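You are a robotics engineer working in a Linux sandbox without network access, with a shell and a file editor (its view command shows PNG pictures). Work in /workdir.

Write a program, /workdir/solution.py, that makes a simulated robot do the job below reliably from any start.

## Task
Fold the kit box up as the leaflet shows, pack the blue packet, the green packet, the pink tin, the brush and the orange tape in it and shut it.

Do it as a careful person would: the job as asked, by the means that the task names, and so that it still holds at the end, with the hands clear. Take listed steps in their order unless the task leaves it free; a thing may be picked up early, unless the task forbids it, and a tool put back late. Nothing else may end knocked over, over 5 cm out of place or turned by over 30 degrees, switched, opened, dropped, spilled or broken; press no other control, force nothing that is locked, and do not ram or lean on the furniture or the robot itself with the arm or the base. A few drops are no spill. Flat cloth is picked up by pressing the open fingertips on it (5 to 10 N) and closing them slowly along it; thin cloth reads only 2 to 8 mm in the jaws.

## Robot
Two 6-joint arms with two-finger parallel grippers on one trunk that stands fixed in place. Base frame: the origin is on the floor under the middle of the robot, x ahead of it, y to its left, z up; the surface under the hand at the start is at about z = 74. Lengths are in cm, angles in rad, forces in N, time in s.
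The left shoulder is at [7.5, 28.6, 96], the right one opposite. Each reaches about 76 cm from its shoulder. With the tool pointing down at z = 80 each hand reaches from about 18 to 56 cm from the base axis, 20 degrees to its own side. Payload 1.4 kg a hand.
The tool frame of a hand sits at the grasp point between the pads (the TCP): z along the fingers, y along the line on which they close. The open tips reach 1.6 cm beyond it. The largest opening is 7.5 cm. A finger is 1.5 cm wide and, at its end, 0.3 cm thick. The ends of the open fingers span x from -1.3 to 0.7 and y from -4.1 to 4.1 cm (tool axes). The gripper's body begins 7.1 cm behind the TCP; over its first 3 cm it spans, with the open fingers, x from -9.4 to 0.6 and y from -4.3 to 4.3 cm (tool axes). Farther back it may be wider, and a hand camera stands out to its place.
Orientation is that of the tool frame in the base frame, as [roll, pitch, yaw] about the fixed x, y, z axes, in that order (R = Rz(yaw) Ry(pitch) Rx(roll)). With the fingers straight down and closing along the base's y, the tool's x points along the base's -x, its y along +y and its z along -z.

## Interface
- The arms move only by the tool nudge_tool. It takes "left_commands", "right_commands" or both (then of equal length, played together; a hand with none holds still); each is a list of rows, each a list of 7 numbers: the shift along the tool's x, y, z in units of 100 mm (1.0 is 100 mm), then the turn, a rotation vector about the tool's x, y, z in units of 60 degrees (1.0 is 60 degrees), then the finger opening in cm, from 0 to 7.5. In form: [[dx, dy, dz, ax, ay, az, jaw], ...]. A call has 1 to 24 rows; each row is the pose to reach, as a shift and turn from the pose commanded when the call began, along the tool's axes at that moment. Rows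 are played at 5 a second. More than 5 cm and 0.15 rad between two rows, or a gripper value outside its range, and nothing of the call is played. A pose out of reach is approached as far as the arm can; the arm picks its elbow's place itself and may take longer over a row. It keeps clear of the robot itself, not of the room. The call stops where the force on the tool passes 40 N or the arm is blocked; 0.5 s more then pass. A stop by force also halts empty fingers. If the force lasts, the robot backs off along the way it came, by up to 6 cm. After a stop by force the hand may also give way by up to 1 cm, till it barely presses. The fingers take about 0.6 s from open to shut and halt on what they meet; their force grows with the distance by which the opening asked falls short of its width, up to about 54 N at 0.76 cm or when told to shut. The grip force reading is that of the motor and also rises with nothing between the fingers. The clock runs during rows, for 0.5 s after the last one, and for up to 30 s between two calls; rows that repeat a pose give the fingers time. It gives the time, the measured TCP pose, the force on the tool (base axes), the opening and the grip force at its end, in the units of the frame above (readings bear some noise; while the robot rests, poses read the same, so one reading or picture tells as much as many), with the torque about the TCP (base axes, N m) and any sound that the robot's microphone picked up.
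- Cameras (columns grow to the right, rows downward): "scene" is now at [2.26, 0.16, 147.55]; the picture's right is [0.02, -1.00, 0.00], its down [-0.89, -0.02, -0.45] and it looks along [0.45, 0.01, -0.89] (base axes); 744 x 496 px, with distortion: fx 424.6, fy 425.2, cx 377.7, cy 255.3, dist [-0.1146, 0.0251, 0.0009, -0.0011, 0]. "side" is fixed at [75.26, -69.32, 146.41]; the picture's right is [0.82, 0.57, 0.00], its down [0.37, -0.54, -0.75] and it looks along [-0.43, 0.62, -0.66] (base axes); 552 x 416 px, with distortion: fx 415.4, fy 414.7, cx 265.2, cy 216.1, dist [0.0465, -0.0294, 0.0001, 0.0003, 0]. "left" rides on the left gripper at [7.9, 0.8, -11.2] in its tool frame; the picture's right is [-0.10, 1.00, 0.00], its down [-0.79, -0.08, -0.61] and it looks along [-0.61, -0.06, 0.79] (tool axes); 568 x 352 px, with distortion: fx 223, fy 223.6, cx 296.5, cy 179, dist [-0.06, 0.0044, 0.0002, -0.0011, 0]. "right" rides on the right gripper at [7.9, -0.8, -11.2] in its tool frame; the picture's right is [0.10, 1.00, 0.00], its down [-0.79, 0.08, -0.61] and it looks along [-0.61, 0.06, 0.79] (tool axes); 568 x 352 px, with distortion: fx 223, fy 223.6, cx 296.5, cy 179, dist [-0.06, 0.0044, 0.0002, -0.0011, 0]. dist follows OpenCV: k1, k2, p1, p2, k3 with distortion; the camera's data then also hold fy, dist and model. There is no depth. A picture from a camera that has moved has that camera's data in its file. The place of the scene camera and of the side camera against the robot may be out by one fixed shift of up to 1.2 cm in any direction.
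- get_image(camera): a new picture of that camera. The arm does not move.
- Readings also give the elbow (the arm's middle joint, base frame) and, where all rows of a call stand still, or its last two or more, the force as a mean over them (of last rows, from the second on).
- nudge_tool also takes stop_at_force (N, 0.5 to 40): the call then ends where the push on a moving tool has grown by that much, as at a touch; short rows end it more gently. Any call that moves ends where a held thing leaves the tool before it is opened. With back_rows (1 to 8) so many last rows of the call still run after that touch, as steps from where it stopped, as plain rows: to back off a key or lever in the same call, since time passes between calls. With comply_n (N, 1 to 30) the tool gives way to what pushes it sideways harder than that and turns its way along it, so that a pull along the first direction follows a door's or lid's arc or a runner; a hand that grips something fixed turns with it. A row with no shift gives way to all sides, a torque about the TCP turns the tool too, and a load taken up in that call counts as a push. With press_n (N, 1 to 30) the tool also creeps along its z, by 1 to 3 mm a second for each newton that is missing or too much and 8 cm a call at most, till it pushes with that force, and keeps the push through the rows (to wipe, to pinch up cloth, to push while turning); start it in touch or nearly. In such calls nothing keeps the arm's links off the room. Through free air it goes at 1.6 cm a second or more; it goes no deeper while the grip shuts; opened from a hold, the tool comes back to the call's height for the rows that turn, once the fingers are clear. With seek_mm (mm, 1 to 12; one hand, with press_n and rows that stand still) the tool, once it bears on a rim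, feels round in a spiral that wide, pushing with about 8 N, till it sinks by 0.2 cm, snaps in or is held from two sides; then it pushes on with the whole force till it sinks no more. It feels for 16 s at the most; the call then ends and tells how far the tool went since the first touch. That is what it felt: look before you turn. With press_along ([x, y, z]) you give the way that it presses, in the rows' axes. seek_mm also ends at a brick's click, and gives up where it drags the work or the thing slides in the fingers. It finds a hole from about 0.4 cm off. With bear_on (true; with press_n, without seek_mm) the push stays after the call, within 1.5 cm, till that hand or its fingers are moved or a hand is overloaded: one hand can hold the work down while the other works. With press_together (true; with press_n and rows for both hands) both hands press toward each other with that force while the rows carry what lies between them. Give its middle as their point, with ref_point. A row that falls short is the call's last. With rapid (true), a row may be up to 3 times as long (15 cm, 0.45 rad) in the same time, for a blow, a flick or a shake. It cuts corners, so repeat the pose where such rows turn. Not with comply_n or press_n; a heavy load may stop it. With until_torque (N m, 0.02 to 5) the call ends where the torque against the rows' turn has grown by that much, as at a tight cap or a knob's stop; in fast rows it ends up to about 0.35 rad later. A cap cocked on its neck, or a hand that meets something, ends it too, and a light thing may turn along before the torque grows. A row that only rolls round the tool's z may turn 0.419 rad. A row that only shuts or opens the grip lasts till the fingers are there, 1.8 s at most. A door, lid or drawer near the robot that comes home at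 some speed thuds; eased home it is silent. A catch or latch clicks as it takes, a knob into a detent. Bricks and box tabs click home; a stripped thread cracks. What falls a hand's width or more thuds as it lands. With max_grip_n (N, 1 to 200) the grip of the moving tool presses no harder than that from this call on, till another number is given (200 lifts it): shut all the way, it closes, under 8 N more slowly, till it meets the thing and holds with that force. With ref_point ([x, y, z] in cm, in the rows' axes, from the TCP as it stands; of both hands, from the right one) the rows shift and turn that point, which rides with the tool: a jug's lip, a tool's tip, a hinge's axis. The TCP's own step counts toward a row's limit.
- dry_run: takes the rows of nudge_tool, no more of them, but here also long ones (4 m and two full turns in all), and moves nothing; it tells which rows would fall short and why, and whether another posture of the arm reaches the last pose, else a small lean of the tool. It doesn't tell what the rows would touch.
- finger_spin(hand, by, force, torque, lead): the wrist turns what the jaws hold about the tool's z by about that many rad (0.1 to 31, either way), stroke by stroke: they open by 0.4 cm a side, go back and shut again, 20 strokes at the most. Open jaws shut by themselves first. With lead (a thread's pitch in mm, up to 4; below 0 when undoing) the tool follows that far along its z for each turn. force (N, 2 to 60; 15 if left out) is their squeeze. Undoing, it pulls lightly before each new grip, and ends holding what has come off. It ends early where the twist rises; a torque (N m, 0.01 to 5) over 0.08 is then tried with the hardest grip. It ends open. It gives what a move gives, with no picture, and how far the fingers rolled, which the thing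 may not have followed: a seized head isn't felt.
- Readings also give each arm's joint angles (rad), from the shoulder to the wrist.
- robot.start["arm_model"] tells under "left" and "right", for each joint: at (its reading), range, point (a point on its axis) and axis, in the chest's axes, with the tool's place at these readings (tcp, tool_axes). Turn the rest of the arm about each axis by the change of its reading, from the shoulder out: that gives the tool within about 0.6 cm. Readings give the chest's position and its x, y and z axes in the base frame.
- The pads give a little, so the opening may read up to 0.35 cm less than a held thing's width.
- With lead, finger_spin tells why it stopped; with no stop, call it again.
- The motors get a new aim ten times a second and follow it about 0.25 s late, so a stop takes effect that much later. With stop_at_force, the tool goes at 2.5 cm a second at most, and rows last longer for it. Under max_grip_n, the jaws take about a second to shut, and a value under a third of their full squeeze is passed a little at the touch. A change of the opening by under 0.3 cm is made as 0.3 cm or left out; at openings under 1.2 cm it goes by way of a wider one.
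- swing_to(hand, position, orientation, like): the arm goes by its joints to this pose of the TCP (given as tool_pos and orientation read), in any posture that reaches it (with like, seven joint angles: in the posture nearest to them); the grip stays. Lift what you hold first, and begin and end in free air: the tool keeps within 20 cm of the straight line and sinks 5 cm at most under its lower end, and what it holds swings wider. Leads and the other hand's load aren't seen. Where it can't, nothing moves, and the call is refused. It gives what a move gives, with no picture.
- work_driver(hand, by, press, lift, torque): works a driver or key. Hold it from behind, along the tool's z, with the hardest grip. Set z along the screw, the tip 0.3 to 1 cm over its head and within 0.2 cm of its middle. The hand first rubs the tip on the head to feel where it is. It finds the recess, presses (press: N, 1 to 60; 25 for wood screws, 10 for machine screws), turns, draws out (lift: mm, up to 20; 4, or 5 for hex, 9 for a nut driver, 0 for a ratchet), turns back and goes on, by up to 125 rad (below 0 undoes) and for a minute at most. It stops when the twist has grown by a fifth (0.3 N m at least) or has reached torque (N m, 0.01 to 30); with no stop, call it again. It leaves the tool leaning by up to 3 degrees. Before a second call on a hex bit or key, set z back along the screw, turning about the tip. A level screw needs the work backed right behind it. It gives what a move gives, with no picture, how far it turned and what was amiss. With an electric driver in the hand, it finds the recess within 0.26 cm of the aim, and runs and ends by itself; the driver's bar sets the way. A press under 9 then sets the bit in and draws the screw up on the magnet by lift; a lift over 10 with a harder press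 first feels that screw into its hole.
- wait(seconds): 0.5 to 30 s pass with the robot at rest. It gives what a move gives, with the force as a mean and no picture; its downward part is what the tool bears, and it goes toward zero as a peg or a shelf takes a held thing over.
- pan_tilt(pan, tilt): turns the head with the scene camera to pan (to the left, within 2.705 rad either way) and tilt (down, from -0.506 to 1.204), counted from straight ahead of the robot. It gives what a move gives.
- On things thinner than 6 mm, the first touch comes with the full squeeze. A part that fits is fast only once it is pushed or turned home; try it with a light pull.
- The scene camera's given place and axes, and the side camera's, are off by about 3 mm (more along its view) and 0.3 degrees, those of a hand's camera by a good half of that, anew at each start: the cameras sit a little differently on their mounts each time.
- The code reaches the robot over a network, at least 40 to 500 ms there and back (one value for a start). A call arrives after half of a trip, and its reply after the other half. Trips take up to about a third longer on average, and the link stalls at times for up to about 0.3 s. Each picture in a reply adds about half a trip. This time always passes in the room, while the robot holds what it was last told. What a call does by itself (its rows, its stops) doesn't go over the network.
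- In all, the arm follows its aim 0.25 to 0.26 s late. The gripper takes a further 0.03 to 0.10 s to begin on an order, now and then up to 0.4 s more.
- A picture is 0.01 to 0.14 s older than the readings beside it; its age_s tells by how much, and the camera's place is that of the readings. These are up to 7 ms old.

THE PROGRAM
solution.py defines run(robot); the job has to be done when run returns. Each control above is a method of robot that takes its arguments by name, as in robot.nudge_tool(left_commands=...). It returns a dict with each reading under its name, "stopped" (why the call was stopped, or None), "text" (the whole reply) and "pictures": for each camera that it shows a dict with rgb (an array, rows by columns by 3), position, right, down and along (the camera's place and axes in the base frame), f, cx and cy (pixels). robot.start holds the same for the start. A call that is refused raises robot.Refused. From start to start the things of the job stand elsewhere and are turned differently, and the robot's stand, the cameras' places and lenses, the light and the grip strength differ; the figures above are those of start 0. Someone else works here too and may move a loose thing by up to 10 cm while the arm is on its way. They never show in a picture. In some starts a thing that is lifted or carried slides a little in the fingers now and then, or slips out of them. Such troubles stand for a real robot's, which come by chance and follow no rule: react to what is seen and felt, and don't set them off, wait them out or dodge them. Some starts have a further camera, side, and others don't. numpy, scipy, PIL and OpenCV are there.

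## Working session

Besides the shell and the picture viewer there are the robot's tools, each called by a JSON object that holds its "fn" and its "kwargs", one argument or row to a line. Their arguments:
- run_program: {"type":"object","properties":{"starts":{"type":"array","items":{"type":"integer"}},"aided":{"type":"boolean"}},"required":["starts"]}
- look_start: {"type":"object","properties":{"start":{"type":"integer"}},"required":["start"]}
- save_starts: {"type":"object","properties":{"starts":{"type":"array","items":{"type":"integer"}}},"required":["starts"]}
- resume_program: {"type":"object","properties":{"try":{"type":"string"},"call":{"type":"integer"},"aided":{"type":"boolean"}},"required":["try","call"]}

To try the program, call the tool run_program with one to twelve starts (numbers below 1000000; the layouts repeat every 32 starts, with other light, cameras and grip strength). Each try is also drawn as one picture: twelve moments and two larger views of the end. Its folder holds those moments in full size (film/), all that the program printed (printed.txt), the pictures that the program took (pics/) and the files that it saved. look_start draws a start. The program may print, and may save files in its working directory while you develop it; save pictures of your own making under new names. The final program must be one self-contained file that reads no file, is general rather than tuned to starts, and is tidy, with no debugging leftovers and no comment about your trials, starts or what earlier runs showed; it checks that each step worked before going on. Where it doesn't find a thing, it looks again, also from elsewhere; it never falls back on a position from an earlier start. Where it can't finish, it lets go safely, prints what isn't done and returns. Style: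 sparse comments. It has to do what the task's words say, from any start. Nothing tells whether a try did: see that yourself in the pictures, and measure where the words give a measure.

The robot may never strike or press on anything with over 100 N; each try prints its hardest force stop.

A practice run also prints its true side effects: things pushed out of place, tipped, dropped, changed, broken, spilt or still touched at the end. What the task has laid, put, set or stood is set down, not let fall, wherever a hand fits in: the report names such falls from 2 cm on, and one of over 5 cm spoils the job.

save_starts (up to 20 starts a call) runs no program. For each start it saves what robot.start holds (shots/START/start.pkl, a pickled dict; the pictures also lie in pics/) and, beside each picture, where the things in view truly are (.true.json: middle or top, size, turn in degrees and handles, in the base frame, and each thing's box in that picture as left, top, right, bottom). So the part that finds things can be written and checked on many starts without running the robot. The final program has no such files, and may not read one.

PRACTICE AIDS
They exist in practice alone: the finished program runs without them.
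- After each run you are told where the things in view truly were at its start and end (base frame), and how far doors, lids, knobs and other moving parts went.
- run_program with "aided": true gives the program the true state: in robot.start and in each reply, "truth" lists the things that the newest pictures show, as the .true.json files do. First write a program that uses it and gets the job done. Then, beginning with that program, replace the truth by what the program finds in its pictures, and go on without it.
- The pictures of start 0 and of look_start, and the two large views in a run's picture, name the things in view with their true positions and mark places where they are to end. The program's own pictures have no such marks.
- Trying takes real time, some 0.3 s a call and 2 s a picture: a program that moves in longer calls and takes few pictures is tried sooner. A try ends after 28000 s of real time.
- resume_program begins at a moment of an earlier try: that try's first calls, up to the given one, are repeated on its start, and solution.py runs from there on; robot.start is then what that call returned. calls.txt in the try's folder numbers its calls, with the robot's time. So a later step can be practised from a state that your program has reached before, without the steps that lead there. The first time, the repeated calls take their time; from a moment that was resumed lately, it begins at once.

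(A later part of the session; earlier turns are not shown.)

```bash
cd /workdir; cat src/g_strokes.py
```

```text
# ---------------------------------------------------------------- strokes, in the box frame

CREASE = 35.                                             # N cm that a long crease resists with
SPAN = {'side': 7., 'wing': 3.5, 'flap': 5., 'inne': 2.4}


def free_edge(box, name):
    """The middle of a panel's free edge, and the panel's slope against the table in degrees."""
    panel, (R, t) = PANELS[name], panel_frames(box.angle)[name]
    out = R @ panel.out
    return R @ (panel.crease + panel.length * panel.out) + t, np.arctan2(out[2], out @ panel.out) / DEG


def rolled(panel, roll, rock, flip):
    """The tool with its pads along a crease: rolled about it from upright, and rocked in the pads' plane."""
    return spin(panel.axis, roll * DEG) @ spin(panel.out, rock * DEG) @ frame(-EZ, along(flip, panel.axis))


def stations(name, coarse):
    span = SPAN[name[:4]]
    return np.linspace(-span, span, 3 if coarse else 5), (1, -1), np.arange(-36, 37, 12 if coarse else 6)


def pinch_stroke(box, name, coarse=False, held=None):
    """One fingertip presses down beside the crease, the other takes the panel's edge up as the hand rolls."""
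    panel, (edge, slope) = PANELS[name], free_edge(box, name)
    t, flip, rock = grid(*stations(name, coarse))
    jaw = min(7.5, (edge - panel.crease) @ panel.out + 2.4)
    held = held or jaw - 1
    foot = vec(*edge[:2], CARD) + along(t, panel.axis) + (.45 - jaw) * panel.out

    def at(roll, opening, press, moment, lift=0.):
        R = rolled(panel, roll, rock, flip)
        corner = turned(R, along(.65 * np.clip(-8 * R[:, 2, 0], -1, 1), EX) + along(flip * (opening / 2 + .2), EY))
        return key(foot - corner + lift * EZ, R, opening, -press * EZ, moment * panel.axis - cross(corner, press * EZ))

    press = 21 if slope < 6 else 17
    keys = [at(-3.5, jaw, 0, 0, 6), at(-3.5, jaw, 0, 0, 1), at(-3.5, jaw, 0, 0), at(-3.5, jaw, press, -.3 * press * jaw),
            at(0, held, press, 5), at(12, held, press, CREASE), at(22, held, 17, CREASE + 5), at(32, held - .2, 13, CREASE + 5)]
    return Stroke(keys, cost=abs(t) / 100 + abs(rock) / 40)


def capture_keys(box, name, t, flip, rock, lean):
    """Waypoints that bring a raised panel between the pads; and how deep it then lies."""
    panel, (edge, slope) = PANELS[name], free_edge(box, name)
    R, tilt = rolled(panel, -lean, rock, flip), spin(panel.axis, -lean * DEG)
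    corner = .65 * abs(np.sin(rock * DEG))
    depth = np.minimum(3., (edge[2] - .3 * np.sin(lean * DEG)) / np.cos(lean * DEG) - corner)
    skew_angle = np.clip(90 - lean - slope, -20, 65)
    jaw = np.minimum(7.5, (depth + corner) * np.tan(abs(skew_angle) * DEG) + 2.4)
    outer = edge + along(t, panel.axis) - along(depth, tilt @ EZ)
    touch = along(-3. * (depth < 2.9), EZ)

    def at(opening, gap, force=0 * EZ, lift=0.):
        return key(outer + gap * panel.out - along(opening / 2, tilt @ panel.out) + along(lift, EZ), R, opening, force)

    return [at(jaw, 1.1, lift=depth + 2.5), at(jaw, 1.1, touch), at(jaw, -.2, touch), at(jaw - 1.8, -.2, touch)], depth, skew_angle


def capture_cost(depth, skew_angle, rock):
    return np.exp((skew_angle - 46) / 6) + np.exp((1.1 - depth) * 2.5) + abs(rock) / 60


def roll_stroke(box, name, coarse=False):
    """Take a panel by its faces and roll it far over, so that it springs back to about upright."""
    panel, slope = PANELS[name], free_edge(box, name)[1]
    leans = np.minimum(coarse[:1] if coarse else (0, 8, 16, 24, 32, 40), max(0., 88 - slope))
    t, flip, rock, lean, top = grid(*stations(name, coarse), leans, coarse[1:] if coarse else (30, 40, 48, 55, 61))
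    keys, depth, skew_angle = capture_keys(box, name, t, flip, rock, lean)

    def at(roll, lift, load=1., jaw=0., back=0.):
        out = spin(panel.axis, roll * DEG) @ EZ
        offset = along(panel.length - depth + back, out) + lift * EZ
        force = -3 * load * EZ
        return key(panel.crease + along(t, panel.axis) + offset, rolled(panel, roll, rock, flip), jaw, force,
                   load * CREASE * panel.axis - cross(offset, force))

    keys += [at(-lean, .6, .8), at(top / 3 - lean / 2, .6), at(top * .7, .4), at(top, 0), at(top / 2, .2, .5),
             at(0 * top, .2, 0), at(0 * top, .2, 0, 3.), at(0 * top, 0, 0, 3., depth + 1.5)]
    risk = capture_cost(depth, skew_angle, rock)
    return Stroke(keys, risk + (61 - top) / 4, risk=risk, top=top + 90)


def flatten_stroke(box, name, coarse=False):
    """The back of the shut fingers bears on an upright panel's edge and lays it flat onto its parent."""
    panel, start = PANELS[name], box.angle[name]
    t, flip, rock = grid(*stations(name, coarse))

    def at(angle, down, inward, gap=0., lift=0.):
        Q = rotv(panel.axis * angle * DEG)
        if angle < 110:
            tip = Q @ (panel.length * panel.out - CARD / 2 * EZ) + .6 * panel.out - .9 * EZ
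        else:
            tip = Q @ ((panel.length - .9) * panel.out - CARD / 2 * EZ) + .3 * panel.out
        tip = panel.crease + tip + along(t, panel.axis) + along(lift + .5 * abs(np.sin(rock * DEG)), EZ) + gap * panel.out
        return key(tip, rolled(panel, 0, rock, flip), 0., -down * EZ - inward * panel.out)

    most = 20 if 'side' in name else 13
    keys = [at(start, 0, 0, 1, 5), at(start, 0, 0, 1), at(start, 0, 0), at(95, .3, 1.2), at(115, 1.2, 2.5), at(135, 4, 3.5),
            at(147, .65 * most, 4), at(160, most, 3), at(175, most, 2), at(150, 5, 1.5), at(115, 1, 1), at(88, 0, 0), at(88, 0, 0, .5, 5)]
    return Stroke(keys[::2] if coarse else keys, cost=abs(t) / 100 + abs(rock) / 30)


def folding_strokes(box, name):
    """Coarse versions of what it takes to stand a panel up."""
    def at(angle):
        later = Box(box.pose)
        later.angle = {**box.angle, name: max(angle, box.angle[name])}
        return later
    first = [pinch_stroke(box, name, True), roll_stroke(at(24), name, (20, 30))] if box.angle[name] < 45 else []
    return first + [roll_stroke(at(60), name, (8, 58))]


def ear_stroke(box, name, coarse=False):
    """Take an ear of an upright side from above and turn it in."""
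    panel, start = PANELS[name], box.angle[name]
    outward = np.sign(panel.crease[0]) * EX
    reach, flip, rock, end = grid((3.9, 4.6), (1, -1), (-14, -7, 0, 7, 14), [162 if start > -10 else 100] if coarse else (65, 100, 130, 150, 162))

    def at(angle, side=88., jaw=0., lift=0.):
        R, t = panel_frames({**box.angle, panel.parent: side})[panel.parent]
        Q = R @ spin(panel.axis, (angle + 0 * reach) * DEG)
        tip = R @ panel.crease + t + turned(Q, along(reach, panel.out)) + lift * EZ
        return key(tip, Q @ spin(EZ, rock * DEG) @ frame(-outward, along(flip, panel.out)), jaw)

    side = (box.angle[panel.parent] + 88) / 2
    keys = [at(start, side, 4., 5.), at(start, side, 4.)] + [at(start + (end - start) * k / 4) for k in range(5)]
    rest = np.maximum(SPRING * end, start)
    keys += [at((end + rest) / 2), at(rest, 94), at(rest, 92, 2.5), at(rest, 92, 2.5, 5.)]
    return Stroke(keys, abs(rock) / 30 + (162 - end) / 8 + 4.6 - reach, panel.out[1], top=end)


def hold_stroke(box, press, near):
    """Press the shut fingers on a panel that lies flat."""
    frames = panel_frames(box.angle)
    spots = [(u, v, CARD) for name, vs in (('front', [-12]), ('base', [-5, 0, 3, 5.5]), ('back', [11.7]), ('lid', [17, 22]))
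             for v in vs for u in (-5, 0, 5) if frames[name][0][2, 2] > .995]
    spots, R = np.array(spots), leanings(30, 15, 12)
    i, j = (a.astype(int) for a in grid(range(len(spots)), range(len(R))))
    tip, R = spots[i], R[j]
    keys = [key(tip + 7 * EZ, R), key(tip + EZ, R), key(tip, R, 0, -press * EZ)]
    return Stroke(keys, cost=norm(tip - near) / 10 + 4 * (1 + R[:, 2, 2]) + (abs(tip[:, 1]) > 9) * press / 8)


def wall_point(front, slope, reach):
    """A point on the inner wall's outer face, given the front wall's and the inner wall's slopes."""
    def direction(angle):
        return vec(0, -np.cos(angle * DEG), np.sin(angle * DEG))
    return (PANELS['front'].crease + 5.05 * direction(front) + .7 * direction((front + slope) / 2) + reach * direction(slope)
            + CARD / 2 * direction(slope - 90))


def raise_stroke(box, coarse=False):
    """Take the inner wall by its faces and stand the front wall up with it."""
    panel = PANELS['inner']
    t, flip, rock, lean = grid(*stations('inner', coarse), (35,) if coarse else (10, 20, 30, 38, 45))
    keys, depth, skew_angle = capture_keys(box, 'inner', t, flip, rock, lean)

    def at(front, slope, force, jaw=0., back=0.):
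        slope = slope + 0 * t
        tip = np.array([wall_point(f, s, panel.length - d + b) for f, s, d, b in np.broadcast(front, slope, depth, back)])
        return key(tip + along(t, panel.axis), rolled(panel, slope - 90, rock, flip), jaw, force, .5 * CREASE * panel.axis * (jaw == 0))

    first = np.maximum(box.angle['front'], (90 - lean) / 2.2)
    keys += [at(first, 90 - lean, -1.5 * EZ), at(62, 92, vec(0, 1.5, -1.5)), at(92, 125, vec(0, 3.5, -2)),
             at(55, 78, 0 * EZ), at(55, 78, 0 * EZ, 3.), at(55, 78, 0 * EZ, 3., depth + 1.5)]
    risk = capture_cost(depth, skew_angle, rock)
    return Stroke(keys, risk, -1, risk=risk)


def tuck_stroke(box, coarse=False):
    """One fingertip rolls the inner wall over the ears while the other backs the front wall; then both squeeze."""
    panel, front, slope = PANELS['inner'], box.angle['front'], free_edge(box, 'inner')[1]
    t, flip, rock = grid((-1.5, 0, 1.5), (1, -1), np.arange(-24, 25, 12 if coarse else 6))

    def at(front, slope, lean, inward=0., down=0., gap=0., lift=0.):
        tip = wall_point(front, slope, 4.1)
        normal = vec(0, np.sin(slope * DEG), np.cos(slope * DEG))
        closing = vec(0, np.cos(lean * DEG), np.sin(lean * DEG))
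        jaw = 5.2 if slope < 170 else (tip[1] + 9.3 + 3 * np.cos(front * DEG)) / closing[1]
        middle = tip - gap * normal - (jaw / 2 + .15 * (slope < 200)) * closing + lift * EZ
        force = vec(0, inward, -down)
        return key(middle + along(t, panel.axis), rolled(panel, -lean, rock, flip), jaw, force, cross(tip - middle, force))

    keys = [at(front, slope, 28, gap=2, lift=5), at(front, slope, 28, gap=2), at(front, slope, 28)]
    keys += [at(front + (84 - front) * k, slope + (max(150, slope) - slope) * k, 28 - 6 * k, 2.5 * k ** .5, 4 * k ** 3) for k in (.25, .5, .75, 1)]
    keys += [at(*row) for row in ((86, 175, 18, 0, 7), (87, 195, 16, -1, 9), (88, 215, 12, 0, 9), (89, 235, 7, 1, 7), (90, 252, 3, 1, 4))]
    end = key(vec(0, -8.8, 1.4) + along(t, panel.axis), rolled(panel, 0 * t, rock, flip), 0.)
    keys += [end, key(end[0], end[1], 2.6), key(end[0] + 6 * EZ, end[1], 2.6)]
    return Stroke(keys, abs(t) / 5 + abs(rock) / 20, -1)


def handle_keys(box, name, coarse=False):
    """Alternatives for taking an upright wall from above."""
    panel = PANELS[name]
    t, flip, rock = grid(np.linspace(-5, 5, 3), (1, -1), np.arange(-30, 31, 15))
    slope = 90. if name == 'front' else (box.angle[name] + 88) / 2
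    out = spin(panel.axis, slope * DEG) @ panel.out
    return panel.crease + along(t, panel.axis) + 2.8 * out - (name == 'front') * .35 * panel.out, rolled(panel, slope - 90, rock, flip), rock



def rim_stroke(box, press, height=5.5):
    """Press the shut fingers, turned across the front wall, on its top."""
    t, flip, lean, rock = grid((-4, 0, 4), (1, -1), (0, 10, 20, 30), np.arange(-30, 31, 10))
    R = spin(EX, lean * DEG) @ spin(EY, rock * DEG) @ frame(-EZ, along(flip, EY))
    tip = vec(0, -8.8, height) + along(t, EX) + along(.65 * np.sin(lean * DEG), EZ + EY)
    keys = [key(tip + 5 * EZ, R), key(tip + .5 * EZ, R), key(tip, R, 0, -press * EZ)]
    return Stroke(keys, abs(t) / 10 + abs(rock) / 30 + lean / 40, -1)


def lid_point(back, slope, reach, inward=0., across=0.):
    """A point so far along the lid from its hinge and so far from its middle plane."""
    def direction(angle):
        return along(np.cos(angle * DEG), EY) + along(np.sin(angle * DEG), EZ)
    return (PANELS['back'].crease + 5.05 * direction(back) + along(reach, direction(slope)) + along(inward, direction(slope + 90))
            + along(across, EX))


def lift_stroke(box, coarse=False):
    """Take a wing lightly, so that it can turn between the pads, and lift the lid with it."""
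    side, reach, first, last, top = grid((1, -1), (9, 11), (-15, 0, 15), (15, 30, 45), (80, 95, 110))
    back, slope = box.angle['back'], box.angle['back'] + box.angle['lid']
    tilt = side * (np.where(side > 0, box.angle['wing+'], box.angle['wing-']) - 90)

    def at(share, jaw=0., away=0.):
        angle = slope + (top - slope) * share
        R = spin(EX, (first + (last - first) * share) * DEG) @ frame(-EZ, EY)
        tip = lid_point(back + .56 * (angle - slope), angle, reach, 2.2, 9.7 * side - 2.2 * np.sin(tilt * DEG))
        return key(tip - away * R[:, :, 2], R, jaw)

    keys = [at(0, 3., 5), at(0, 3.)] + [at(k) for k in (0, .2, .4, .6, .8, 1, .75, .5)] + [at(.5, 3.), at(.5, 3., 6)]
    return Stroke(keys, (110 - top) / 12 + np.exp((top - last - 62) / 4) + abs(first) / 30, 1, top=top)


def push_stroke(box, coarse=False):
    """The shut fingers push the raised lid over from behind."""
    t, turn, lean, rock = grid((-4, 0, 4), (0, 180), (20, 35), np.arange(-30, 31, 15))
    start = box.angle['back'] + box.angle['lid']

    def at(slope, force=0., gap=0., lift=0.):
        back = min(88., .56 * slope)
        R = spin(EX, -lean * np.clip((170 - slope) / 80, 0, 1) * DEG) @ spin(EY, rock * DEG) @ spin(EZ, turn * DEG) @ frame(-EZ, EX)
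        if slope < 90:
            tip = lid_point(back, slope, 17.35, 0, t) + vec(0, .5, -3.3)
        else:
            tip = lid_point(back, slope, 14., -.4 + .25 * (slope > 150), t)
        return key(tip + gap * EY + lift * EZ, R, 0., force * (lid_point(back, slope, 0, 1) - lid_point(back, slope, 0)))

    keys = [at(start, 0, 3, 6), at(start, 0, 3), at(start)] + [at(s, 1.) for s in np.linspace(start, 150, 7)[1:]]
    keys += [at(160, 1.5), at(165, 2), at(170, 3), at(175, 4), at(180, 8), at(180), at(180, lift=6)]
    return Stroke(keys, abs(t) / 10 + abs(rock) / 30 + (35 - lean) / 30, 1)
```

```bash
cd /workdir; cat src/h_fold.py
```

```text
# ---------------------------------------------------------------- folding

class Folder(Eyes):
    """Folds the blank up into an open box."""

    def plan(self, stroke, skip=(), others=None, hands=HANDS):
        return self.choose(stroke.moved(*placement(self.box.pose)), self.obstacles(skip), others, hands)

    def approach(self, make, skip=(), plan=None, others=None, hands=HANDS):
        """Go to a stroke's first waypoint and look from there; gives its waypoints as the box then lies."""
        for attempt in range(3):
            plan = plan or self.plan(make(), skip, others, hands)
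            if plan.margin < -.6:
                raise Trouble('no posture for the stroke')
            self.begin(plan)
            before = self.box.rims(), self.box.pose.copy()
            self.look(plan.hand)
            if norm(self.box.world(self.box.rims()) - self.box.world(*before)).max() < 1.5:
                return plan, self.again(plan, make())
            plan = None
        raise Trouble('the box keeps moving')

    def again(self, plan, stroke):
        return stroke.moved(*placement(self.box.pose)).keys(plan.index)

    def ease(self, strokes, poses):
        """For each pose of the box: the margin that the best alternative of the hardest stroke has."""
        R, t = spin(EZ, poses[:, 2])[:, None, None], np.c_[poses[:, :2], np.full(len(poses), TABLE)][:, None, None]
        worst = np.full(len(poses), 9.)
        for s in strokes:
            tip, tool, force, best = turned(R, s.tip) + t, R @ s.R, turned(R, s.force), np.full(len(poses), -9.)
            jaw = np.broadcast_to(s.jaw, tip.shape[:-1])
            for side in {1, -1} - {-np.sign(s.end[0] * np.cos(self.box.pose[2]))}:
                q, spare, forearm = posture(side, tip, tool)
                *aim, twist = strained(tip, tool, force)
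                margin = np.minimum.reduce([spare - 1, posture(side, *aim)[1] - 1, (.24 - twist) * 40]).min(2)
                margin = np.minimum(margin, np.minimum(2 * floor_gap(tip, tool, jaw).min(2) + 1, (1.3 - abs(np.diff(q, axis=2)).max((2, 3))) * 6))
                k = margin > -3
                balls = covering(tip[k], tool[k], jaw[k], forearm[k])
                margin[k] = np.minimum(margin[k], np.minimum(2 * plate_gap(balls) - .8, self.room.gap(balls)).min(1, initial=9))
                best = np.maximum(best, margin.max(1))
            worst = np.minimum(worst, best)
        return worst

    def handles(self):
        return [n for n in ('side+', 'side-', 'front') if self.box.angle[n] > 55 and (n != 'front' or self.tucked)]

    def suit(self, *strokes):
        """Slide the box to where the strokes can be played, unless they can where it is."""
        for attempt in range(3):
            here = self.ease(strokes, self.box.pose[None])[0]
            if here > .6 - .3 * attempt:
                return
            steps = np.array(grid(np.arange(-12, 13, 2), np.arange(-9, 10, 3), np.arange(-24, 25, 8) * DEG if self.handles() else [0])).T
            poses, rims = self.box.pose + steps, self.box.rims()
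            room = np.array([self.room.fit(self.box.world(rims, pose), pose) for pose in poses])
            way = norm(steps * vec(1, 1, 20))
            keep = np.argsort(way + 1e3 * (room < min(0., room[way.argmin()])))[:(room >= min(0., room[way.argmin()])).sum()][:260]
            ease = self.ease(strokes, poses[keep])
            astray = np.hypot(poses[keep, 1] + 2 * np.cos(poses[keep, 2]), 20 * wrap(poses[keep, 2], np.pi))
            i = (np.exp(1.5 - ease) + way[keep] / 16 + astray / 20 + .5 * np.exp(-room[keep])).argmin()
            if ease[i] < here + .3:
                return
            self.slide(poses[keep[i]])

    def slide(self, goal):
        start, (R1, t1) = self.box.pose.copy(), placement(goal)

        def stroke():
            R0, t0 = placement(self.box.pose)
            if self.handles():
                tip, R, rock = (np.concatenate(a) for a in zip(*[handle_keys(self.box, n) for n in self.handles()]))
                jaw, shut, cost, press, drag = 4., 0., abs(rock) / 30, 0 * EZ, 0 * EZ
            else:
                tools = leanings(20, 20, 8)
                u, v, j = grid((-4, 0, 4), (2, 7), range(len(tools)))
                tip, R = np.c_[u, v, 0 * u + CARD], tools[j.astype(int)]
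                jaw = shut = 6.
                cost, press = 30 * abs(R[:, 2, 1]) + abs(u) / 4 + abs(v - 7) / 5, -6 * EZ
                drag = 3.3 * R0.T @ unit(t1 - t0 + 1e-6)
            end, Q = (tip @ R1.T + t1 - t0) @ R0, R0.T @ R1 @ R
            return Stroke([key(tip + 6 * EZ, R, jaw), key(tip, R, jaw), key(tip, R, shut, press + drag), key(end, Q, shut, press + drag),
                           key(end, Q, shut, press), key(end, Q, jaw), key(end + 6 * EZ, Q, jaw)], cost)

        plan, keys = self.approach(stroke, skip=PANELS)
        self.move(plan.arm, keys[:2])
        if self.handles() and self.grip(plan.arm, 0) < .08:
            raise Trouble('missed the wall')
        self.move(plan.arm, keys[2:], step=1.5)
        self.box.pose = np.array(goal)
        self.look(plan.hand, wide=True)
        self.log('slide', plan, start, goal)

    def pinch(self, name, squeeze):
        plan, keys = self.approach(lambda: pinch_stroke(self.box, name), family(name))
        arm = plan.arm
        self.move(arm, keys[:2])
        self.move(arm, keys[2:4], step=1.)
        held = self.grip(arm, 0, squeeze, hold=3)
        if held > keys[3][2] - 2.2:
            rolling = [key(tip, R, 0, force, moment) for tip, R, jaw, force, moment in
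                       self.again(plan, pinch_stroke(self.box, name, held=held + .1))[4:]]
            self.move(arm, rolling, step=1.5)
        end = arm.width
        tip, R = arm.planned()
        self.move(arm, [key(tip, R, 0, -4 * EZ)], hold=0)
        self.grip(arm, 7.5)
        self.move(arm, [key(tip + 2.5 * EZ, R, 7.5), key(keys[0][0] + EZ, keys[0][1], 7.5)])
        self.expect(name, 10 + .8 * self.box.angle[name])
        self.look(plan.hand, name)
        self.log('pinch', plan, name, held, end)

    def capture(self, arm, keys):
        self.move(arm, keys[:2])
        self.move(arm, keys[2:4], step=1.)
        self.grip(arm, 0)
        self.move(arm, keys[4:5], step=1.)
        if arm.width < .08:
            raise Trouble('the panel is not between the fingers')

    def roll(self, name, plan):
        plan, keys = self.approach(lambda: roll_stroke(self.box, name), family(name), plan)
        self.capture(plan.arm, keys)
        self.move(plan.arm, keys[5:8], step=1.5)
        held = plan.arm.width
        self.move(plan.arm, keys[8:])
        self.expect(name, max(self.box.angle[name], SPRING * plan.stroke.top[0]))
        self.look(plan.hand, name)
        self.log('roll', plan, name, plan.stroke.top, held)

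    def flatten(self, name):
        plan, keys = self.held(lambda: flatten_stroke(self.box, name), family(name), 16, PANELS[name].crease * EY)
        self.move(plan.arm, keys[:2])
        self.move(plan.arm, keys[2:9], step=1.)
        self.log('  flat', plan, self.box.local(plan.arm.pose()[0]), plan.arm.felt())
        self.move(plan.arm, keys[9:])
        self.expect(name, 90.)
        self.look(plan.hand, name)
        self.log('flatten', plan, name)

    def persist(self, what, done, step, tries):
        """Repeat a step until it shows as done."""
        self.failures = []
        for attempt in range(tries):
            if done():
                return
            try:
                step(attempt)
            except (Trouble, self.robot.Refused) as trouble:
                print(f'{what}: {trouble}')
                self.failures += [self.last] * bool(self.last)
                for arm in sorted(self.arms.values(), key=lambda arm: arm.jaw + arm.width, reverse=True):
                    self.withdraw(arm)
                self.look(wide=True)
        if not done():
            raise Trouble(what + ' is not done')

    def fold(self, name, enough=74):
        def step(attempt):
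            self.suit(*folding_strokes(self.box, name))
            plan = self.plan(roll_stroke(self.box, name), family(name)) if self.box.angle[name] > 6 else None
            if plan and plan.margin > -.3 and (plan.stroke.risk[0] < 3 or self.box.angle[name] > 30):
                self.roll(name, plan)
            else:
                self.pinch(name, (17, 15, 19)[attempt % 3])
        self.persist('folding the ' + name, lambda: self.box.angle[name] > enough, step, 12)

    def held(self, make, skip, press, near):
        """Press the blank down with one hand, bring the other to the start of a stroke; gives that hand's plan and waypoints."""
        pairs = []
        for hand in HANDS:
            work = self.plan(make(), skip, hands=[hand])
            if work.margin > -.6:
                pairs.append((work, self.plan(hold_stroke(self.box, press, near), others=work.balls(), hands=[OTHER[hand]])))
        pairs = [p for p in pairs if p[1].margin > -.6]
        if not pairs:
            raise Trouble('no postures for both hands')
        work, hold = min(pairs, key=lambda p: p[0].score + p[1].score)
        holding = self.arms[hold.hand].force[2] < -press + 1 and arm_gap(work.balls(), hold.arm.balls()).min() > 3
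        if not holding:
            self.release()
            hold, keys = self.approach(lambda: hold_stroke(self.box, press, near), (), hold, work.balls(), [hold.hand])
            self.move(hold.arm, keys)
        self.last = work
        self.travel(work.arm, work.keys[0])
        self.look(work.hand)
        return work, self.again(work, make())

    def release(self):
        for arm in self.arms.values():
            if arm.force[2] < -1:
                tip, R = arm.planned()
                self.move(arm, [key(tip, R, arm.jaw), key(tip + 7 * EZ, R, arm.jaw)])

    def fold_ear(self, name):
        def step(attempt):
            if self.ease([ear_stroke(self.box, name, True)], self.box.pose[None])[0] < 0:
                self.release()
                self.suit(ear_stroke(self.box, name, True))
            plan, keys = self.held(lambda: ear_stroke(self.box, name), family(PANELS[name].parent), 9, -1.2 * PANELS[name].crease[1] * EY)
            self.move(plan.arm, keys[:2])
            if self.grip(plan.arm, 0) < .08:
                raise Trouble('missed the ear')
            self.move(plan.arm, keys[2:7])
            held = plan.arm.width
            self.move(plan.arm, keys[7:])
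            self.expect(name, max(self.box.angle[name], SPRING * plan.stroke.top[0]))
            self.look(plan.hand, name)
            self.log('ear', plan, name, plan.stroke.top, held)
        self.persist('folding the ' + name, lambda: self.box.angle[name] > 75, step, 6)

    def fold_front(self):
        chain = ['front', 'top', 'inner']
        ears = chain + ['front ear+', 'front ear-']

        def step(attempt):
            slope = free_edge(self.box, 'inner')[1]
            if self.box.angle['front'] > 30:
                plan, keys = self.held(lambda: tuck_stroke(self.box), ears, 16, 8 * EY)
                self.move(plan.arm, keys[:2])
                self.heard = ''
                bias, v = 0., placement(self.box.pose)[0][:, 1]
                self.move(plan.arm, keys[2:5])
                for i in range(5, 7):
                    tip, *rest = keys[i]
                    for again in range(3):
                        self.move(plan.arm, [key(tip + bias * v, *rest)], step=1.)
                        miss = (tip - plan.arm.pose()[0]) @ v
                        if abs(miss) < .2:
                            break
                        bias = np.clip(bias + miss, -1.5, 1.5)
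                    self.robot.get_image(camera='scene'); self.robot.get_image(camera='right')
                    self.log('tuck', plan, i, again, bias, self.box.local(plan.arm.pose()[0])[1:], self.box.local(keys[i][0])[1:], plan.arm.width, plan.arm.felt())
                self.move(plan.arm, [key(tip + bias * v, *rest) for tip, *rest in keys[7:13]], step=1., hold=6, max_grip_n=30)
                tip, R, axis = plan.arm.pose()[0], keys[12][1], placement(self.box.pose)[0] @ PANELS['inner'].axis
                for rocking in range(6):
                    if plan.arm.width < 1.15:
                        break
                    self.move(plan.arm, [key(tip, R, 0, down * EZ, moment * axis) for moment, down in ((-110, 3), (90, -5), (0, 0))],
                              step=.5, max_grip_n=200)
                    self.log('rock', plan, plan.arm.width)
                self.move(plan.arm, keys[13:])
                self.look(plan.hand, *chain)
                self.tucked = self.box.angle['top'] + self.box.angle['inner'] > 160
                return
            plan = self.plan(raise_stroke(self.box), chain) if slope > 9 else None
            if plan and plan.margin > -.3 and plan.stroke.risk[0] < 3:
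                plan, keys = self.held(lambda: raise_stroke(self.box), chain, 16, 8 * EY)
                self.capture(plan.arm, keys)
                self.move(plan.arm, keys[5:7], step=1.5)
                self.log('raise', plan, plan.arm.width)
                self.move(plan.arm, keys[7:])
                self.look(plan.hand, *chain)
                self.log('raise', plan)
            else:
                self.release()
                self.pinch('inner', (17, 15, 19)[attempt % 3])
        self.persist('rolling the front wall over', lambda: self.tucked, step, 3)
        self.release()


    def seat(self):
        plan, keys = self.approach(lambda: rim_stroke(self.box, 22), ['front', 'top', 'inner'])
        self.move(plan.arm, keys)
        self.look(plan.hand)
        self.log('seat', plan, self.box.local(plan.arm.pose()[0]))
        self.release()
        self.look(plan.hand)
        self.log('seat', plan)

    def pair(self, make, skip, hold):
        """Both hands' plans for a stroke and for holding the box meanwhile."""
        pairs = []
        for hand in HANDS:
            work = self.plan(make(), skip, hands=[hand])
            if work.margin > -.6:
                pairs.append((work, self.plan(hold(), ['front', 'top', 'inner'], others=work.balls(), hands=[OTHER[hand]])))
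        pairs = [p for p in pairs if p[1].margin > -.6]
        if not pairs:
            raise Trouble('no postures for both hands')
        work, holder = min(pairs, key=lambda p: p[0].score + p[1].score)
        holding = holder.arm.force[2] < -3 and arm_gap(work.balls(), holder.arm.balls()).min() > 3
        if not holding:
            self.release()
            holder, keys = self.approach(hold, ['front', 'top', 'inner'], holder, work.balls(), [holder.hand])
            self.move(holder.arm, keys)
        self.last = work
        self.travel(work.arm, work.keys[0])
        self.look(work.hand)
        return work, self.again(work, make())

    def lift_lid(self):
        plan, keys = self.pair(lambda: lift_stroke(self.box), family('back'), lambda: rim_stroke(self.box, 9, 5.35))
        self.move(plan.arm, keys[:2])
        if self.grip(plan.arm, 0, 10, hold=4) < .08:
            raise Trouble('missed the wing')
        for i in (3, 5, 7):
            self.move(plan.arm, keys[i - 1:i + 1])
            self.look(plan.hand)
            self.log('lift', plan, i, plan.stroke.top, plan.arm.width, plan.arm.squeeze)
        self.move(plan.arm, keys[8:], max_grip_n=200)
        self.expect('back', .28 * plan.stroke.top[0])
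        self.expect('lid', .22 * plan.stroke.top[0])
        self.look(plan.hand)
        self.log('lifted', plan)

    def push_lid(self):
        plan, keys = self.pair(lambda: push_stroke(self.box), family('back'), lambda: rim_stroke(self.box, 9, 5.35))
        self.move(plan.arm, keys[:3])
        for i in range(3, 16):
            self.move(plan.arm, keys[i:i + 1])
            if i == 8:
                holder = self.arms[OTHER[plan.hand]]
                tip, R = holder.planned()
                self.move(holder, [key(tip, R), key(tip + 1.5 * EZ, R), key(tip + 3 * EZ - 8 * placement(self.box.pose)[0][:, 1], R)])
            self.look(OTHER[plan.hand])
            self.log('push', plan, i, self.box.local(plan.arm.pose()[0])[1:], self.box.local(keys[i][0])[1:])
```

```bash
cd /workdir; cat src/x_aid.py src/x_eyes.py src/x_main.py fit0.py mock.py cam.py; ls runs | tail -12; ls ck; ls src
```

```text
import pickle, os, glob, time
np.set_printoptions(precision=1, suppress=True, linewidth=200)
TRUE = {'front': 'front wall', 'top': 'wall top', 'inner': 'inner wall', 'back': 'back wall', 'lid': 'lid', 'flap': 'lid flap'}
for _t, _w in (('+', 'right'), ('-', 'left')):
    TRUE.update({'side' + _t: _w + ' side', 'front ear' + _t: _w + ' front ear', 'back ear' + _t: _w + ' back ear', 'wing' + _t: _w + ' lid wing'})
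SHORT = {n: ''.join(w[0] for w in n.split())+(n[-1] if n[-1] in '+-' else n[1:3]) for n in TRUE}


SEEN = {}


class Spy:
    def __init__(s, robot):
        s.r, s.start, s.Refused, s.n, s.T, s.clock, s.fresh = robot, robot.start, robot.Refused, 0, {}, robot.start['clock'], {}
        s.take(robot.start)

    def take(s, r):
        s.clock = r.get('clock', s.clock)
        for t in r.get('truth', []): s.T[t['name']] = t; s.fresh[t['name']] = s.n

    def __getattr__(s, name):
        def call(**k):
            r = getattr(s.r, name)(**k); s.n += 1; s.take(r)
            if name == 'nudge_tool':
                odd = [l for l in r['text'].split('\n') if not l.startswith(('left_', 'right_', 'chest', 'head', 'clock', 'truth')) and 'joints allow' not in l and l]
                if odd: print('   ', s.n, ' / '.join(odd)[:400])
            return r
        return call

    def angles(s):
        return {n: s.T['kit box ' + w]['now'] for n, w in TRUE.items() if 'kit box ' + w in s.T}

    def pose(s):
        b = s.T['kit box']; return vec(*b['centre'][:2], b['yaw'] * DEG)


class Dev:
    def log(self, what, plan, *more):
        A = ' '.join('%s%s%.0f' % (SHORT[n], '=' if self.robot.n - self.robot.fresh['kit box ' + TRUE[n]] < 4 else '~', a) for n, a in self.robot.angles().items() if abs(a - SEEN.get(n, 0)) > 1.4)
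        SEEN.update({n: a for n, a in self.robot.angles().items() if abs(a - SEEN.get(n, 0)) > 1.4})
        p = self.robot.pose() / vec(1, 1, DEG)
        print('%d %.0fs' % (self.robot.n, self.robot.clock), what, plan and '%s m%.1f' % (plan.hand[0], plan.margin), *[round(m, 2) if isinstance(m, float) else m for m in more], '|', p, A)

    def checkpoint(self, label):
        state = {k: v for k, v in self.__dict__.items() if k not in ('robot', 'arms', 'box', 'room', 'last', 'failures')}
        D = dict(state=state, arms={h: a.__dict__ for h, a in self.arms.items()}, box=self.box.__dict__, room=self.room.__dict__, T=self.robot.T, n=self.robot.n, label=label,
                 start={k: v for k, v in self.robot.start.items() if k != 'pictures'})
        self.note(self.robot.wait(seconds=.5)); D['n'] = self.robot.n; D['clock'] = self.robot.clock; D['tip'] = self.arms['left'].q.copy()
        if not os.environ.get('MOCK'): pickle.dump(D, open('/workdir/ck/%s_%s.pkl' % (os.path.basename(os.getcwd()), label), 'wb'))
        print('checkpoint', label, 'call', self.robot.n)


def resumed(Job, robot):
    spy = Spy(robot)
    if robot.start['clock'] < 1: return Job(spy), None
    for f in sorted(glob.glob('/workdir/ck/*.pkl'))[::-1]:
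        D = pickle.load(open(f, 'rb'))
        if abs(D['clock'] - robot.start['clock']) < .06 and abs(np.array(robot.start['left_joint angles'])[JOINTS] - D['tip']).max() < .01:
            spy.start = D['start']; job = Job(spy); job.__dict__.update(D['state']); job.box = Box(vec(0, 0, 0)); job.box.__dict__.update(D['box']); job.room.__dict__.update(D['room'])
            for h in HANDS: job.arms[h].__dict__.update(D['arms'][h])
            spy.T = {**D['T'], **spy.T}; spy.fresh = dict.fromkeys(spy.T, 0); spy.n = D['n']; print('resumed', f)
            return job, D['label']
    raise RuntimeError('no checkpoint %s' % robot.start['clock'])



def from_look(Job, robot, ck, look):
    D, L = pickle.load(open('/workdir/ck/' + ck + '.pkl', 'rb')), pickle.load(open('/workdir/runs/' + look + '.pkl', 'rb'))
    spy = Spy(robot); spy.start = D['start']; job = Job(spy); job.__dict__.update(D['state']); job.room.__dict__.update(D['room'])
    job.box = Box(L['pose']); job.box.angle.update(L['angle'])
    for h in HANDS: job.arms[h].__dict__.update(L['arms'][h])
    spy.T = {**L['T'], **spy.T}; spy.fresh = dict.fromkeys(spy.T, 0); spy.n = int(look[-4:])
    return job

class Eyes(Rig, Dev):
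    tucked = False

    def expect(self, name, angle):
        self.box.angle[name] = angle

    def look(self, hand=None, *names, wide=False):
        D = dict(pics={}, arms={h: dict(a.__dict__) for h, a in self.arms.items()}, prior=(self.box.pose.copy(), dict(self.box.angle)), names=names, wide=wide)
        for c in ['scene'] + [hand] * bool(hand):
            D['pics'][c] = {k: v for k, v in self.robot.get_image(camera=c)['pictures'][c].items() if k != 'rgb'}; D['pics'][c]['n'] = self.robot.n
        self.box.pose = self.robot.pose(); self.box.angle.update(self.robot.angles())
        D.update(T=dict(self.robot.T), pose=self.box.pose.copy(), angle=dict(self.box.angle), fresh=dict(self.robot.fresh))
        if not os.environ.get('MOCK'): pickle.dump(D, open('look%04d.pkl' % self.robot.n, 'wb'))

    def calibrate(self):
        self.box = Box(self.robot.pose()); Rb, c = placement(self.box.pose)
        for h, a in self.arms.items():
            self.park(self.arms[OTHER[h]]); rows, Y = [], []
            for (x, y, z), tilt, roll in (((40, 16, 90), .2, 0), ((38, 13, 86), .3, 1.1), ((50, 14, 88), .6, -.9), ((36, 18, 84), 0, -.5), ((34, -3, 86), .3, .6), ((42, 3, 85), .5, -.4)):
                p = vec(x, y * a.side + 2, z); rad = unit([x - 6, p[1] - 30 * a.side, 0])
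                self.travel(a, key(p, rotv(cross(rad, EZ) * tilt) @ rotv(EZ * roll * a.side) @ frame(-EZ, -rad), 3))
                p = self.robot.get_image(camera=h)['pictures'][h]
                if not os.environ.get('MOCK'): pickle.dump(dict(pics={h: {**{k: v for k, v in p.items() if k != 'rgb'}, 'n': self.robot.n}}, arms={h: dict(a.__dict__) for h, a in self.arms.items()}, pose=self.box.pose.copy(), angle=dict(self.box.angle)), open('cal%04d.pkl' % self.robot.n, 'wb'))
                Rc, tc = campose(p); pr, Rr, P, A = a.fk(a.q); pt, Rt = a.fk(a.true_q())[:2]; Q = Rt @ Rr.T
                Rc, tc = Q @ Rc, pt + Q @ (tc - pr)
                R, t, n, m, sd, rms = fit_blank(p, Rb.T @ Rc, Rb.T @ (tc - c)); R = Rb @ R; t = Rb @ t + c
                if sd[:3].max() > .3: continue
                J = np.r_[cross(A, tc - P).T, 20 * A.T]; C = np.zeros((6, 6)); C[:3, :3] = Rt; C[3:, 3:] = Rt * 20
                rows.append(np.c_[J, C]); Y.append(np.r_[t - tc, 20 * logr(R @ Rc.T)])
            while True:
                A = np.vstack(rows); y = np.concatenate(Y); w = .08 / np.r_[np.ones(6) * 2 * DEG, [.13] * 3, [.17 * DEG] * 3]
                x = np.linalg.solve(A.T @ A + np.diag(w ** 2), A.T @ y); e = norm((y - A @ x).reshape(-1, 6))
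                if e.max() < .3 or len(Y) < 4: break
                rows.pop(e.argmax()); Y.pop(e.argmax())
            if not os.environ.get('MOCK'): a.offset = x[:6]; a.way = a.way + x[:6]
            print('cal', h, len(rows), x[:6] / DEG, (y - A @ x).std().round(2))
            self.park(a)


def run(robot):
    job, at = resumed(Folder, robot)
    def sides():
        def ease(n): return job.ease(folding_strokes(job.box, n), job.box.pose[None])[0]
        for n in sorted(('side+', 'side-'), key=ease, reverse=True): job.fold(n)
    def flat():
        for n in ('side+', 'side-'):
            job.suit(flatten_stroke(job.box, n, True)); job.flatten(n)
        job.release()
        job.persist('pinch', lambda: free_edge(job.box, 'inner')[1] > 9, lambda k: job.pinch('inner', (17, 15, 19)[k % 3]), 5)
    def ears():
        job.suit(*[ear_stroke(job.box, n, True) for n in EARS])
        for n in EARS: job.fold_ear(n)
        job.release()
    def flaps():
        for n in ('wing+', 'wing-', 'flap'): job.fold(n, 60)
    def flat2():
        for n in ('wing+', 'wing-', 'flap'):
            job.release(); job.suit(flatten_stroke(job.box, n, True)); job.flatten(n)
        job.release()
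    EARS = ['back ear+', 'back ear-', 'front ear+', 'front ear-']
    steps = [('cal', job.calibrate), ('sides', sides), ('flat', flat), ('ears', ears), ('front', job.fold_front), ('seat', job.seat), ('flaps', flaps), ('flat2', flat2), ('lift', job.lift_lid), ('push', job.push_lid)]
    first = [n for n, f in steps].index(at) + 1 if at else 0
    for n, f in steps[first:]:
        t = time.process_time(); f(); job.checkpoint(n); print('cpu %.0f' % (time.process_time() - t))
        if n == 'flat2' and not os.environ.get('MOCK'): break
def blank_points():
    P=[];N=[];K=[]
    def add(a,b,kind,step=.6):
        a,b=np.array(a,float),np.array(b,float); L=np.linalg.norm(b-a); n=max(1,int((L-.6)/step)); d=(b-a)/L
        for t in (np.arange(n)+.5)/n*(L-.6)+.3:
            for s in (1,-1):
                p=a+d*t; P.append([s*p[0],p[1],.3]); N.append([s*d[1],-d[0],0]); K.append(kind)
    for line in ([(0,-19.82),(3.8,-19.82)],[(7.6,-19.82),(9.55,-19.82),(9.85,-15.)],[(10.5,-14.7),(13.9,-14.7),(15.05,-12.8),(15.05,-8.8)],[(15.2,-8.8),(15.2,8.8)],[(15.05,8.8),(15.05,12.8),(13.9,14.7),(11.5,14.7)],WING[1:],[(9.4,31.55),(8.15,35.92),(0,35.92)]):
        for a,b in zip(line,line[1:]): add(a,b,0)
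    for v,u in ((-9.15,10),(9.15,10),(14.2,9.5),(31.55,9.3),(-14.55,9.7)): add((0,v),(u,v),1)
    add((10.15,-8.5),(10.15,8.5),1); add((9.7,15.5),(9.7,30.5),1)
    add((10.6,8.8),(15,8.8),1); add((10.6,-8.8),(15,-8.8),1)
    return np.array(P),np.array(N),np.array(K)
BP,BN,BK=blank_points()
def proj(p,c):
    z=np.maximum(c[...,2],1e-3); x=c[...,0]/z;y=c[...,1]/z;k1,k2,p1,p2,k3=p['dist'];r=np.minimum(x*x+y*y,4)
    g=1+k1*r+k2*r*r+k3*r**3
    return np.stack([p['f']*(x*g+2*p1*x*y+p2*(r+2*x*x))+p['cx'],p['fy']*(y*g+p1*(r+2*y*y)+2*p2*x*y)+p['cy']],-1)
def fit_blank(p,Rc,tc,dbg=None):
    """Rc,tc: camera pose in the box frame"""
    rgb=cv2.GaussianBlur(p['rgb'].astype(np.float32),(0,0),.7); H,W=rgb.shape[:2]
    lum=rgb.sum(-1)+10; ch=(rgb[...,0]-rgb[...,1])/lum; L=np.log(lum)
    x=np.zeros(6)
    def cam(x,P): 
        return (P-tc-x[:3])@(rotv(x[3:]/20)@Rc)
    for it,rng in enumerate((14,10,6,4,3,3)):
        c=cam(x,BP); m=proj(p,c); ok=(c[:,2]>3)&(m[:,0]>4)&(m[:,0]<W-5)&(m[:,1]>4)&(m[:,1]<H-5)
        P,N,K,m=BP[ok],BN[ok],BK[ok],m[ok]
        t=proj(p,cam(x,P+.1*np.cross([0,0,1],N)))-m; n=np.c_[t[:,1],-t[:,0]]; n/=np.linalg.norm(n,axis=1)[:,None]
        sc=((proj(p,cam(x,P+.1*N))-m)*n).sum(1)*10; n*=np.sign(sc)[:,None]; sc=abs(sc)
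        s=np.arange(-rng-6,rng+6.1,.5); S=(m[:,None]+s[None,:,None]*n[:,None]).astype(np.float32)
        tt=np.c_[n[:,1],-n[:,0]][:,None].astype(np.float32)
        get=lambda im: sum(cv2.remap(im,(S+k*tt)[...,0],(S+k*tt)[...,1],cv2.INTER_LINEAR,borderMode=cv2.BORDER_REPLICATE) for k in (-1.5,0,1.5))/3
        C,Lm=get(ch),get(L); cm=np.median(cv2.remap(L,m[K==1,:1].astype(np.float32),m[K==1,1:].astype(np.float32),1))
        i=np.arange(12,len(s)-12)
        step=(C[:,i-3]-C[:,i+3])/.08*(Lm[:,i+8]>cm-.8)
        w=np.clip(np.round(sc*.45*2),4,12).astype(int)[:,None]; g=lambda j:np.take_along_axis(Lm,j,1)
        ridge=np.minimum(g(i-w),g(i+w))-Lm[:,i]; ridge=(.5*ridge+.25*(g(i-w)+g(i+w)-2*Lm[:,i]))/.06*(ridge>0)*(ridge<.25)*(Lm[:,i]>cm-.6)
        sco=np.where(K[:,None]==0,step,ridge); j=(sco*np.exp(-.3*(s[i]/rng)**2)).argmax(1).clip(1,len(i)-2); r=np.arange(len(j))
        a,b,c_=sco[r,j-1],sco[r,j],sco[r,j+1]; d=s[i][j]+.5*np.clip(.5*(a-c_)/np.minimum(a-2*b+c_,-1e-6),-1,1)
        good=b>.5; wt=np.where(K==0,1,.6)*good*(sc>2)
        tgt=(m*n).sum(1)+d
        for k in range(4):
            res=lambda x:(proj(p,cam(x,P))*n).sum(1)-tgt
            r0=res(x); Jm=np.array([(res(x+1e-3*e)-r0)/1e-3 for e in np.eye(6)]).T
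            w2=wt/(1+(r0/(rng/3 if k<2 else rng/4))**2)**2*1.0
            Hh=Jm.T@(Jm*w2[:,None])*.3+np.eye(6)*1.
            x=x-np.linalg.solve(Hh,Jm.T@(w2*r0)*.3+x*1.)
    inl=(abs(r0)<1.2)&(wt>0)
    if dbg is not None:
        im=cv2.resize(p['rgb'][...,::-1],None,fx=1.5,fy=1.5)
        for (u,v),g in zip(proj(p,cam(x,P)),inl): cv2.circle(im,(int(u*1.5+.75),int(v*1.5+.75)),1,(0,255,0) if g else (0,0,255),-1)
        dbg.append(im)
    return rotv(x[3:]/20)@Rc,tc+x[:3],inl.sum(),len(inl),np.sqrt(np.diag(np.linalg.inv(Hh))),r0[inl].std()
def campose(p): return Rotation.from_matrix(np.c_[p['right'],p['down'],p['along']]).as_matrix(),np.array(p['position'])
"""Kinematic stand-in: strokes always do what the program expects."""
import sys,os,runpy,numpy as np,time
os.environ['MOCK']='1'
from scipy.spatial.transform import Rotation
from cam import start,truth
import importlib.util
spec=importlib.util.spec_from_file_location('sol','solution.py'); S=importlib.util.module_from_spec(spec); spec.loader.exec_module(S)
class Mock:
    class Refused(Exception): pass
    def __init__(s,n):
        s.start=start(n); s.start['truth']=list(truth(n).values()); s.a={h:S.Arm(h,s.start) for h in S.HANDS}; s.n=0; s.t=0
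        s.aim={h:a.fk(a.q)[:2] for h,a in s.a.items()}
    def reply(s):
        r={k:v for k,v in s.start.items() if k not in('pictures','arm_model','truth')}; r['text']='clock: 0'; r['pictures']={}; s.n+=1; r['clock']=s.t
        for h,a in s.a.items():
            p,R=a.fk(a.q)[:2]; r[h+'_tool_pos']=list(p); r[h+'_orientation']=list(Rotation.from_matrix(R).as_euler('xyz')); r[h+'_joint angles']=list(np.insert(a.q,2,0)); r[h+'_grip_width']=max(a.jaw,.22)
        return r
    def nudge_tool(s,left_commands=None,right_commands=None,**kw):
        for h,rows in (('left',left_commands),('right',right_commands)):
            if rows is None: continue
            assert 1<=len(rows)<=24; p0,R0=s.aim[h]; a=s.a[h]; lp,lR=p0,R0; s.t+=len(rows)*.2+.7; worst=9,9
            for r in np.array(rows):
                p,R=p0+R0@r[:3]*10,R0@S.rotv(r[3:6]*np.pi/3); assert 0<=r[6]<=7.5
                if np.linalg.norm(p-lp)>5 or np.linalg.norm(S.logr(lR.T@R))>.15: raise RuntimeError('row too long')
                a.q,e=a.ik(p,R,a.q); a.jaw=r[6]; lp,lR=p,R; s.aim[h]=p,R
                if e>.3: print('ik short',s.n,e)
                B={k:S.covering(p+R@S.TIP,R,s.a[k].jaw,S.posture(s.a[k].side,p+R@S.TIP,R)[2]) for k,(p,R) in s.aim.items()}
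                worst=min(worst[0],S.arm_gap(B['left'],B['right'])),min(worst[1],S.plate_gap(B[h]))
            if worst[0]<2 or worst[1]<0: print('gap short',s.n,np.round(worst,1))
        return s.reply()
    def swing_to(s,hand,position,orientation,like=None):
        s.aim[hand]=np.array(position),Rotation.from_euler("xyz",orientation).as_matrix(); s.a[hand].q=s.a[hand].ik(*s.aim[hand],s.a[hand].q)[0]; return s.reply()
    def wait(s,seconds): return s.reply()
    def pan_tilt(s,pan,tilt): return s.reply()
    def get_image(s,camera): s.n+=1; return dict(pictures={camera:s.start['pictures'][camera]},text='taken',stopped=None)
def look(self,hand=None,*names,wide=False):
    b=self.box; T=self.robot.T
    if len(names)==3:
        if b.angle['front']<30: b.angle.update(front=47,top=8,inner=8)
        else: b.angle.update(front=90,top=90,inner=90)
    if names and 'side' in names[0] and b.angle[names[0]]==90:
        for e in S.family(names[0])[1:]: b.angle[e]=-31
    T['kit box']=dict(centre=list(b.pose[:2]),yaw=b.pose[2]/S.DEG)
    for n,w in S.TRUE.items(): T['kit box '+w]=dict(now=b.angle[n]); self.robot.fresh['kit box '+w]=self.robot.n
def calibrate(self): self.box=S.Box(self.robot.pose())
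if __name__=='__main__':
    if len(sys.argv)<3: S.Eyes.calibrate=calibrate
    S.Eyes.look=look
    m=Mock(int(sys.argv[1])); S.run(m); print('calls',m.n,'time',round(m.t))
import numpy as np, cv2, json, pickle, glob
def project(p,P):
    P=np.asarray(P,float); d=P-np.asarray(p['position'])
    x=d@np.asarray(p['right']); y=d@np.asarray(p['down']); z=d@np.asarray(p['along'])
    x=x/z;y=y/z;k1,k2,p1,p2,k3=p['dist'];r=x*x+y*y
    g=1+k1*r+k2*r*r+k3*r**3
    xd=x*g+2*p1*x*y+p2*(r+2*x*x); yd=y*g+p1*(r+2*y*y)+2*p2*x*y
    return np.stack([p['f']*xd+p['cx'],p['fy']*yd+p['cy']],-1)
def truth(s):
    T={}
    for f in glob.glob(f'shots/{s}/pics/*.true.json'):
        for t in json.load(open(f))['things']: T[t['name']]=t
    return T
def start(s): return pickle.load(open(f'shots/{s}/start.pkl','rb'))
039_start27
040_start27
041_start27
042_start27
043_start27
044_start27
045_start27
046_start27
047_start27
048_start27
049_start27
050_start27
034_start27_cal.pkl
034_start27_ears.pkl
034_start27_sides.pkl
036_start27_flat.pkl
037_start27_ears.pkl
037_start27_flat.pkl
040_start27_ears.pkl
040_start27_flat.pkl
042_start27_flat.pkl
046_start27_ears.pkl
047_start27_front.pkl
048_start27_flaps.pkl
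048_start27_flat2.pkl
048_start27_seat.pkl
a_base.py
b_reach.py
c_arm.py
d_box.py
d_room.py
e_rig.py
g_strokes.py
h_fold.py
x_aid.py
x_eyes.py
x_main.py
```

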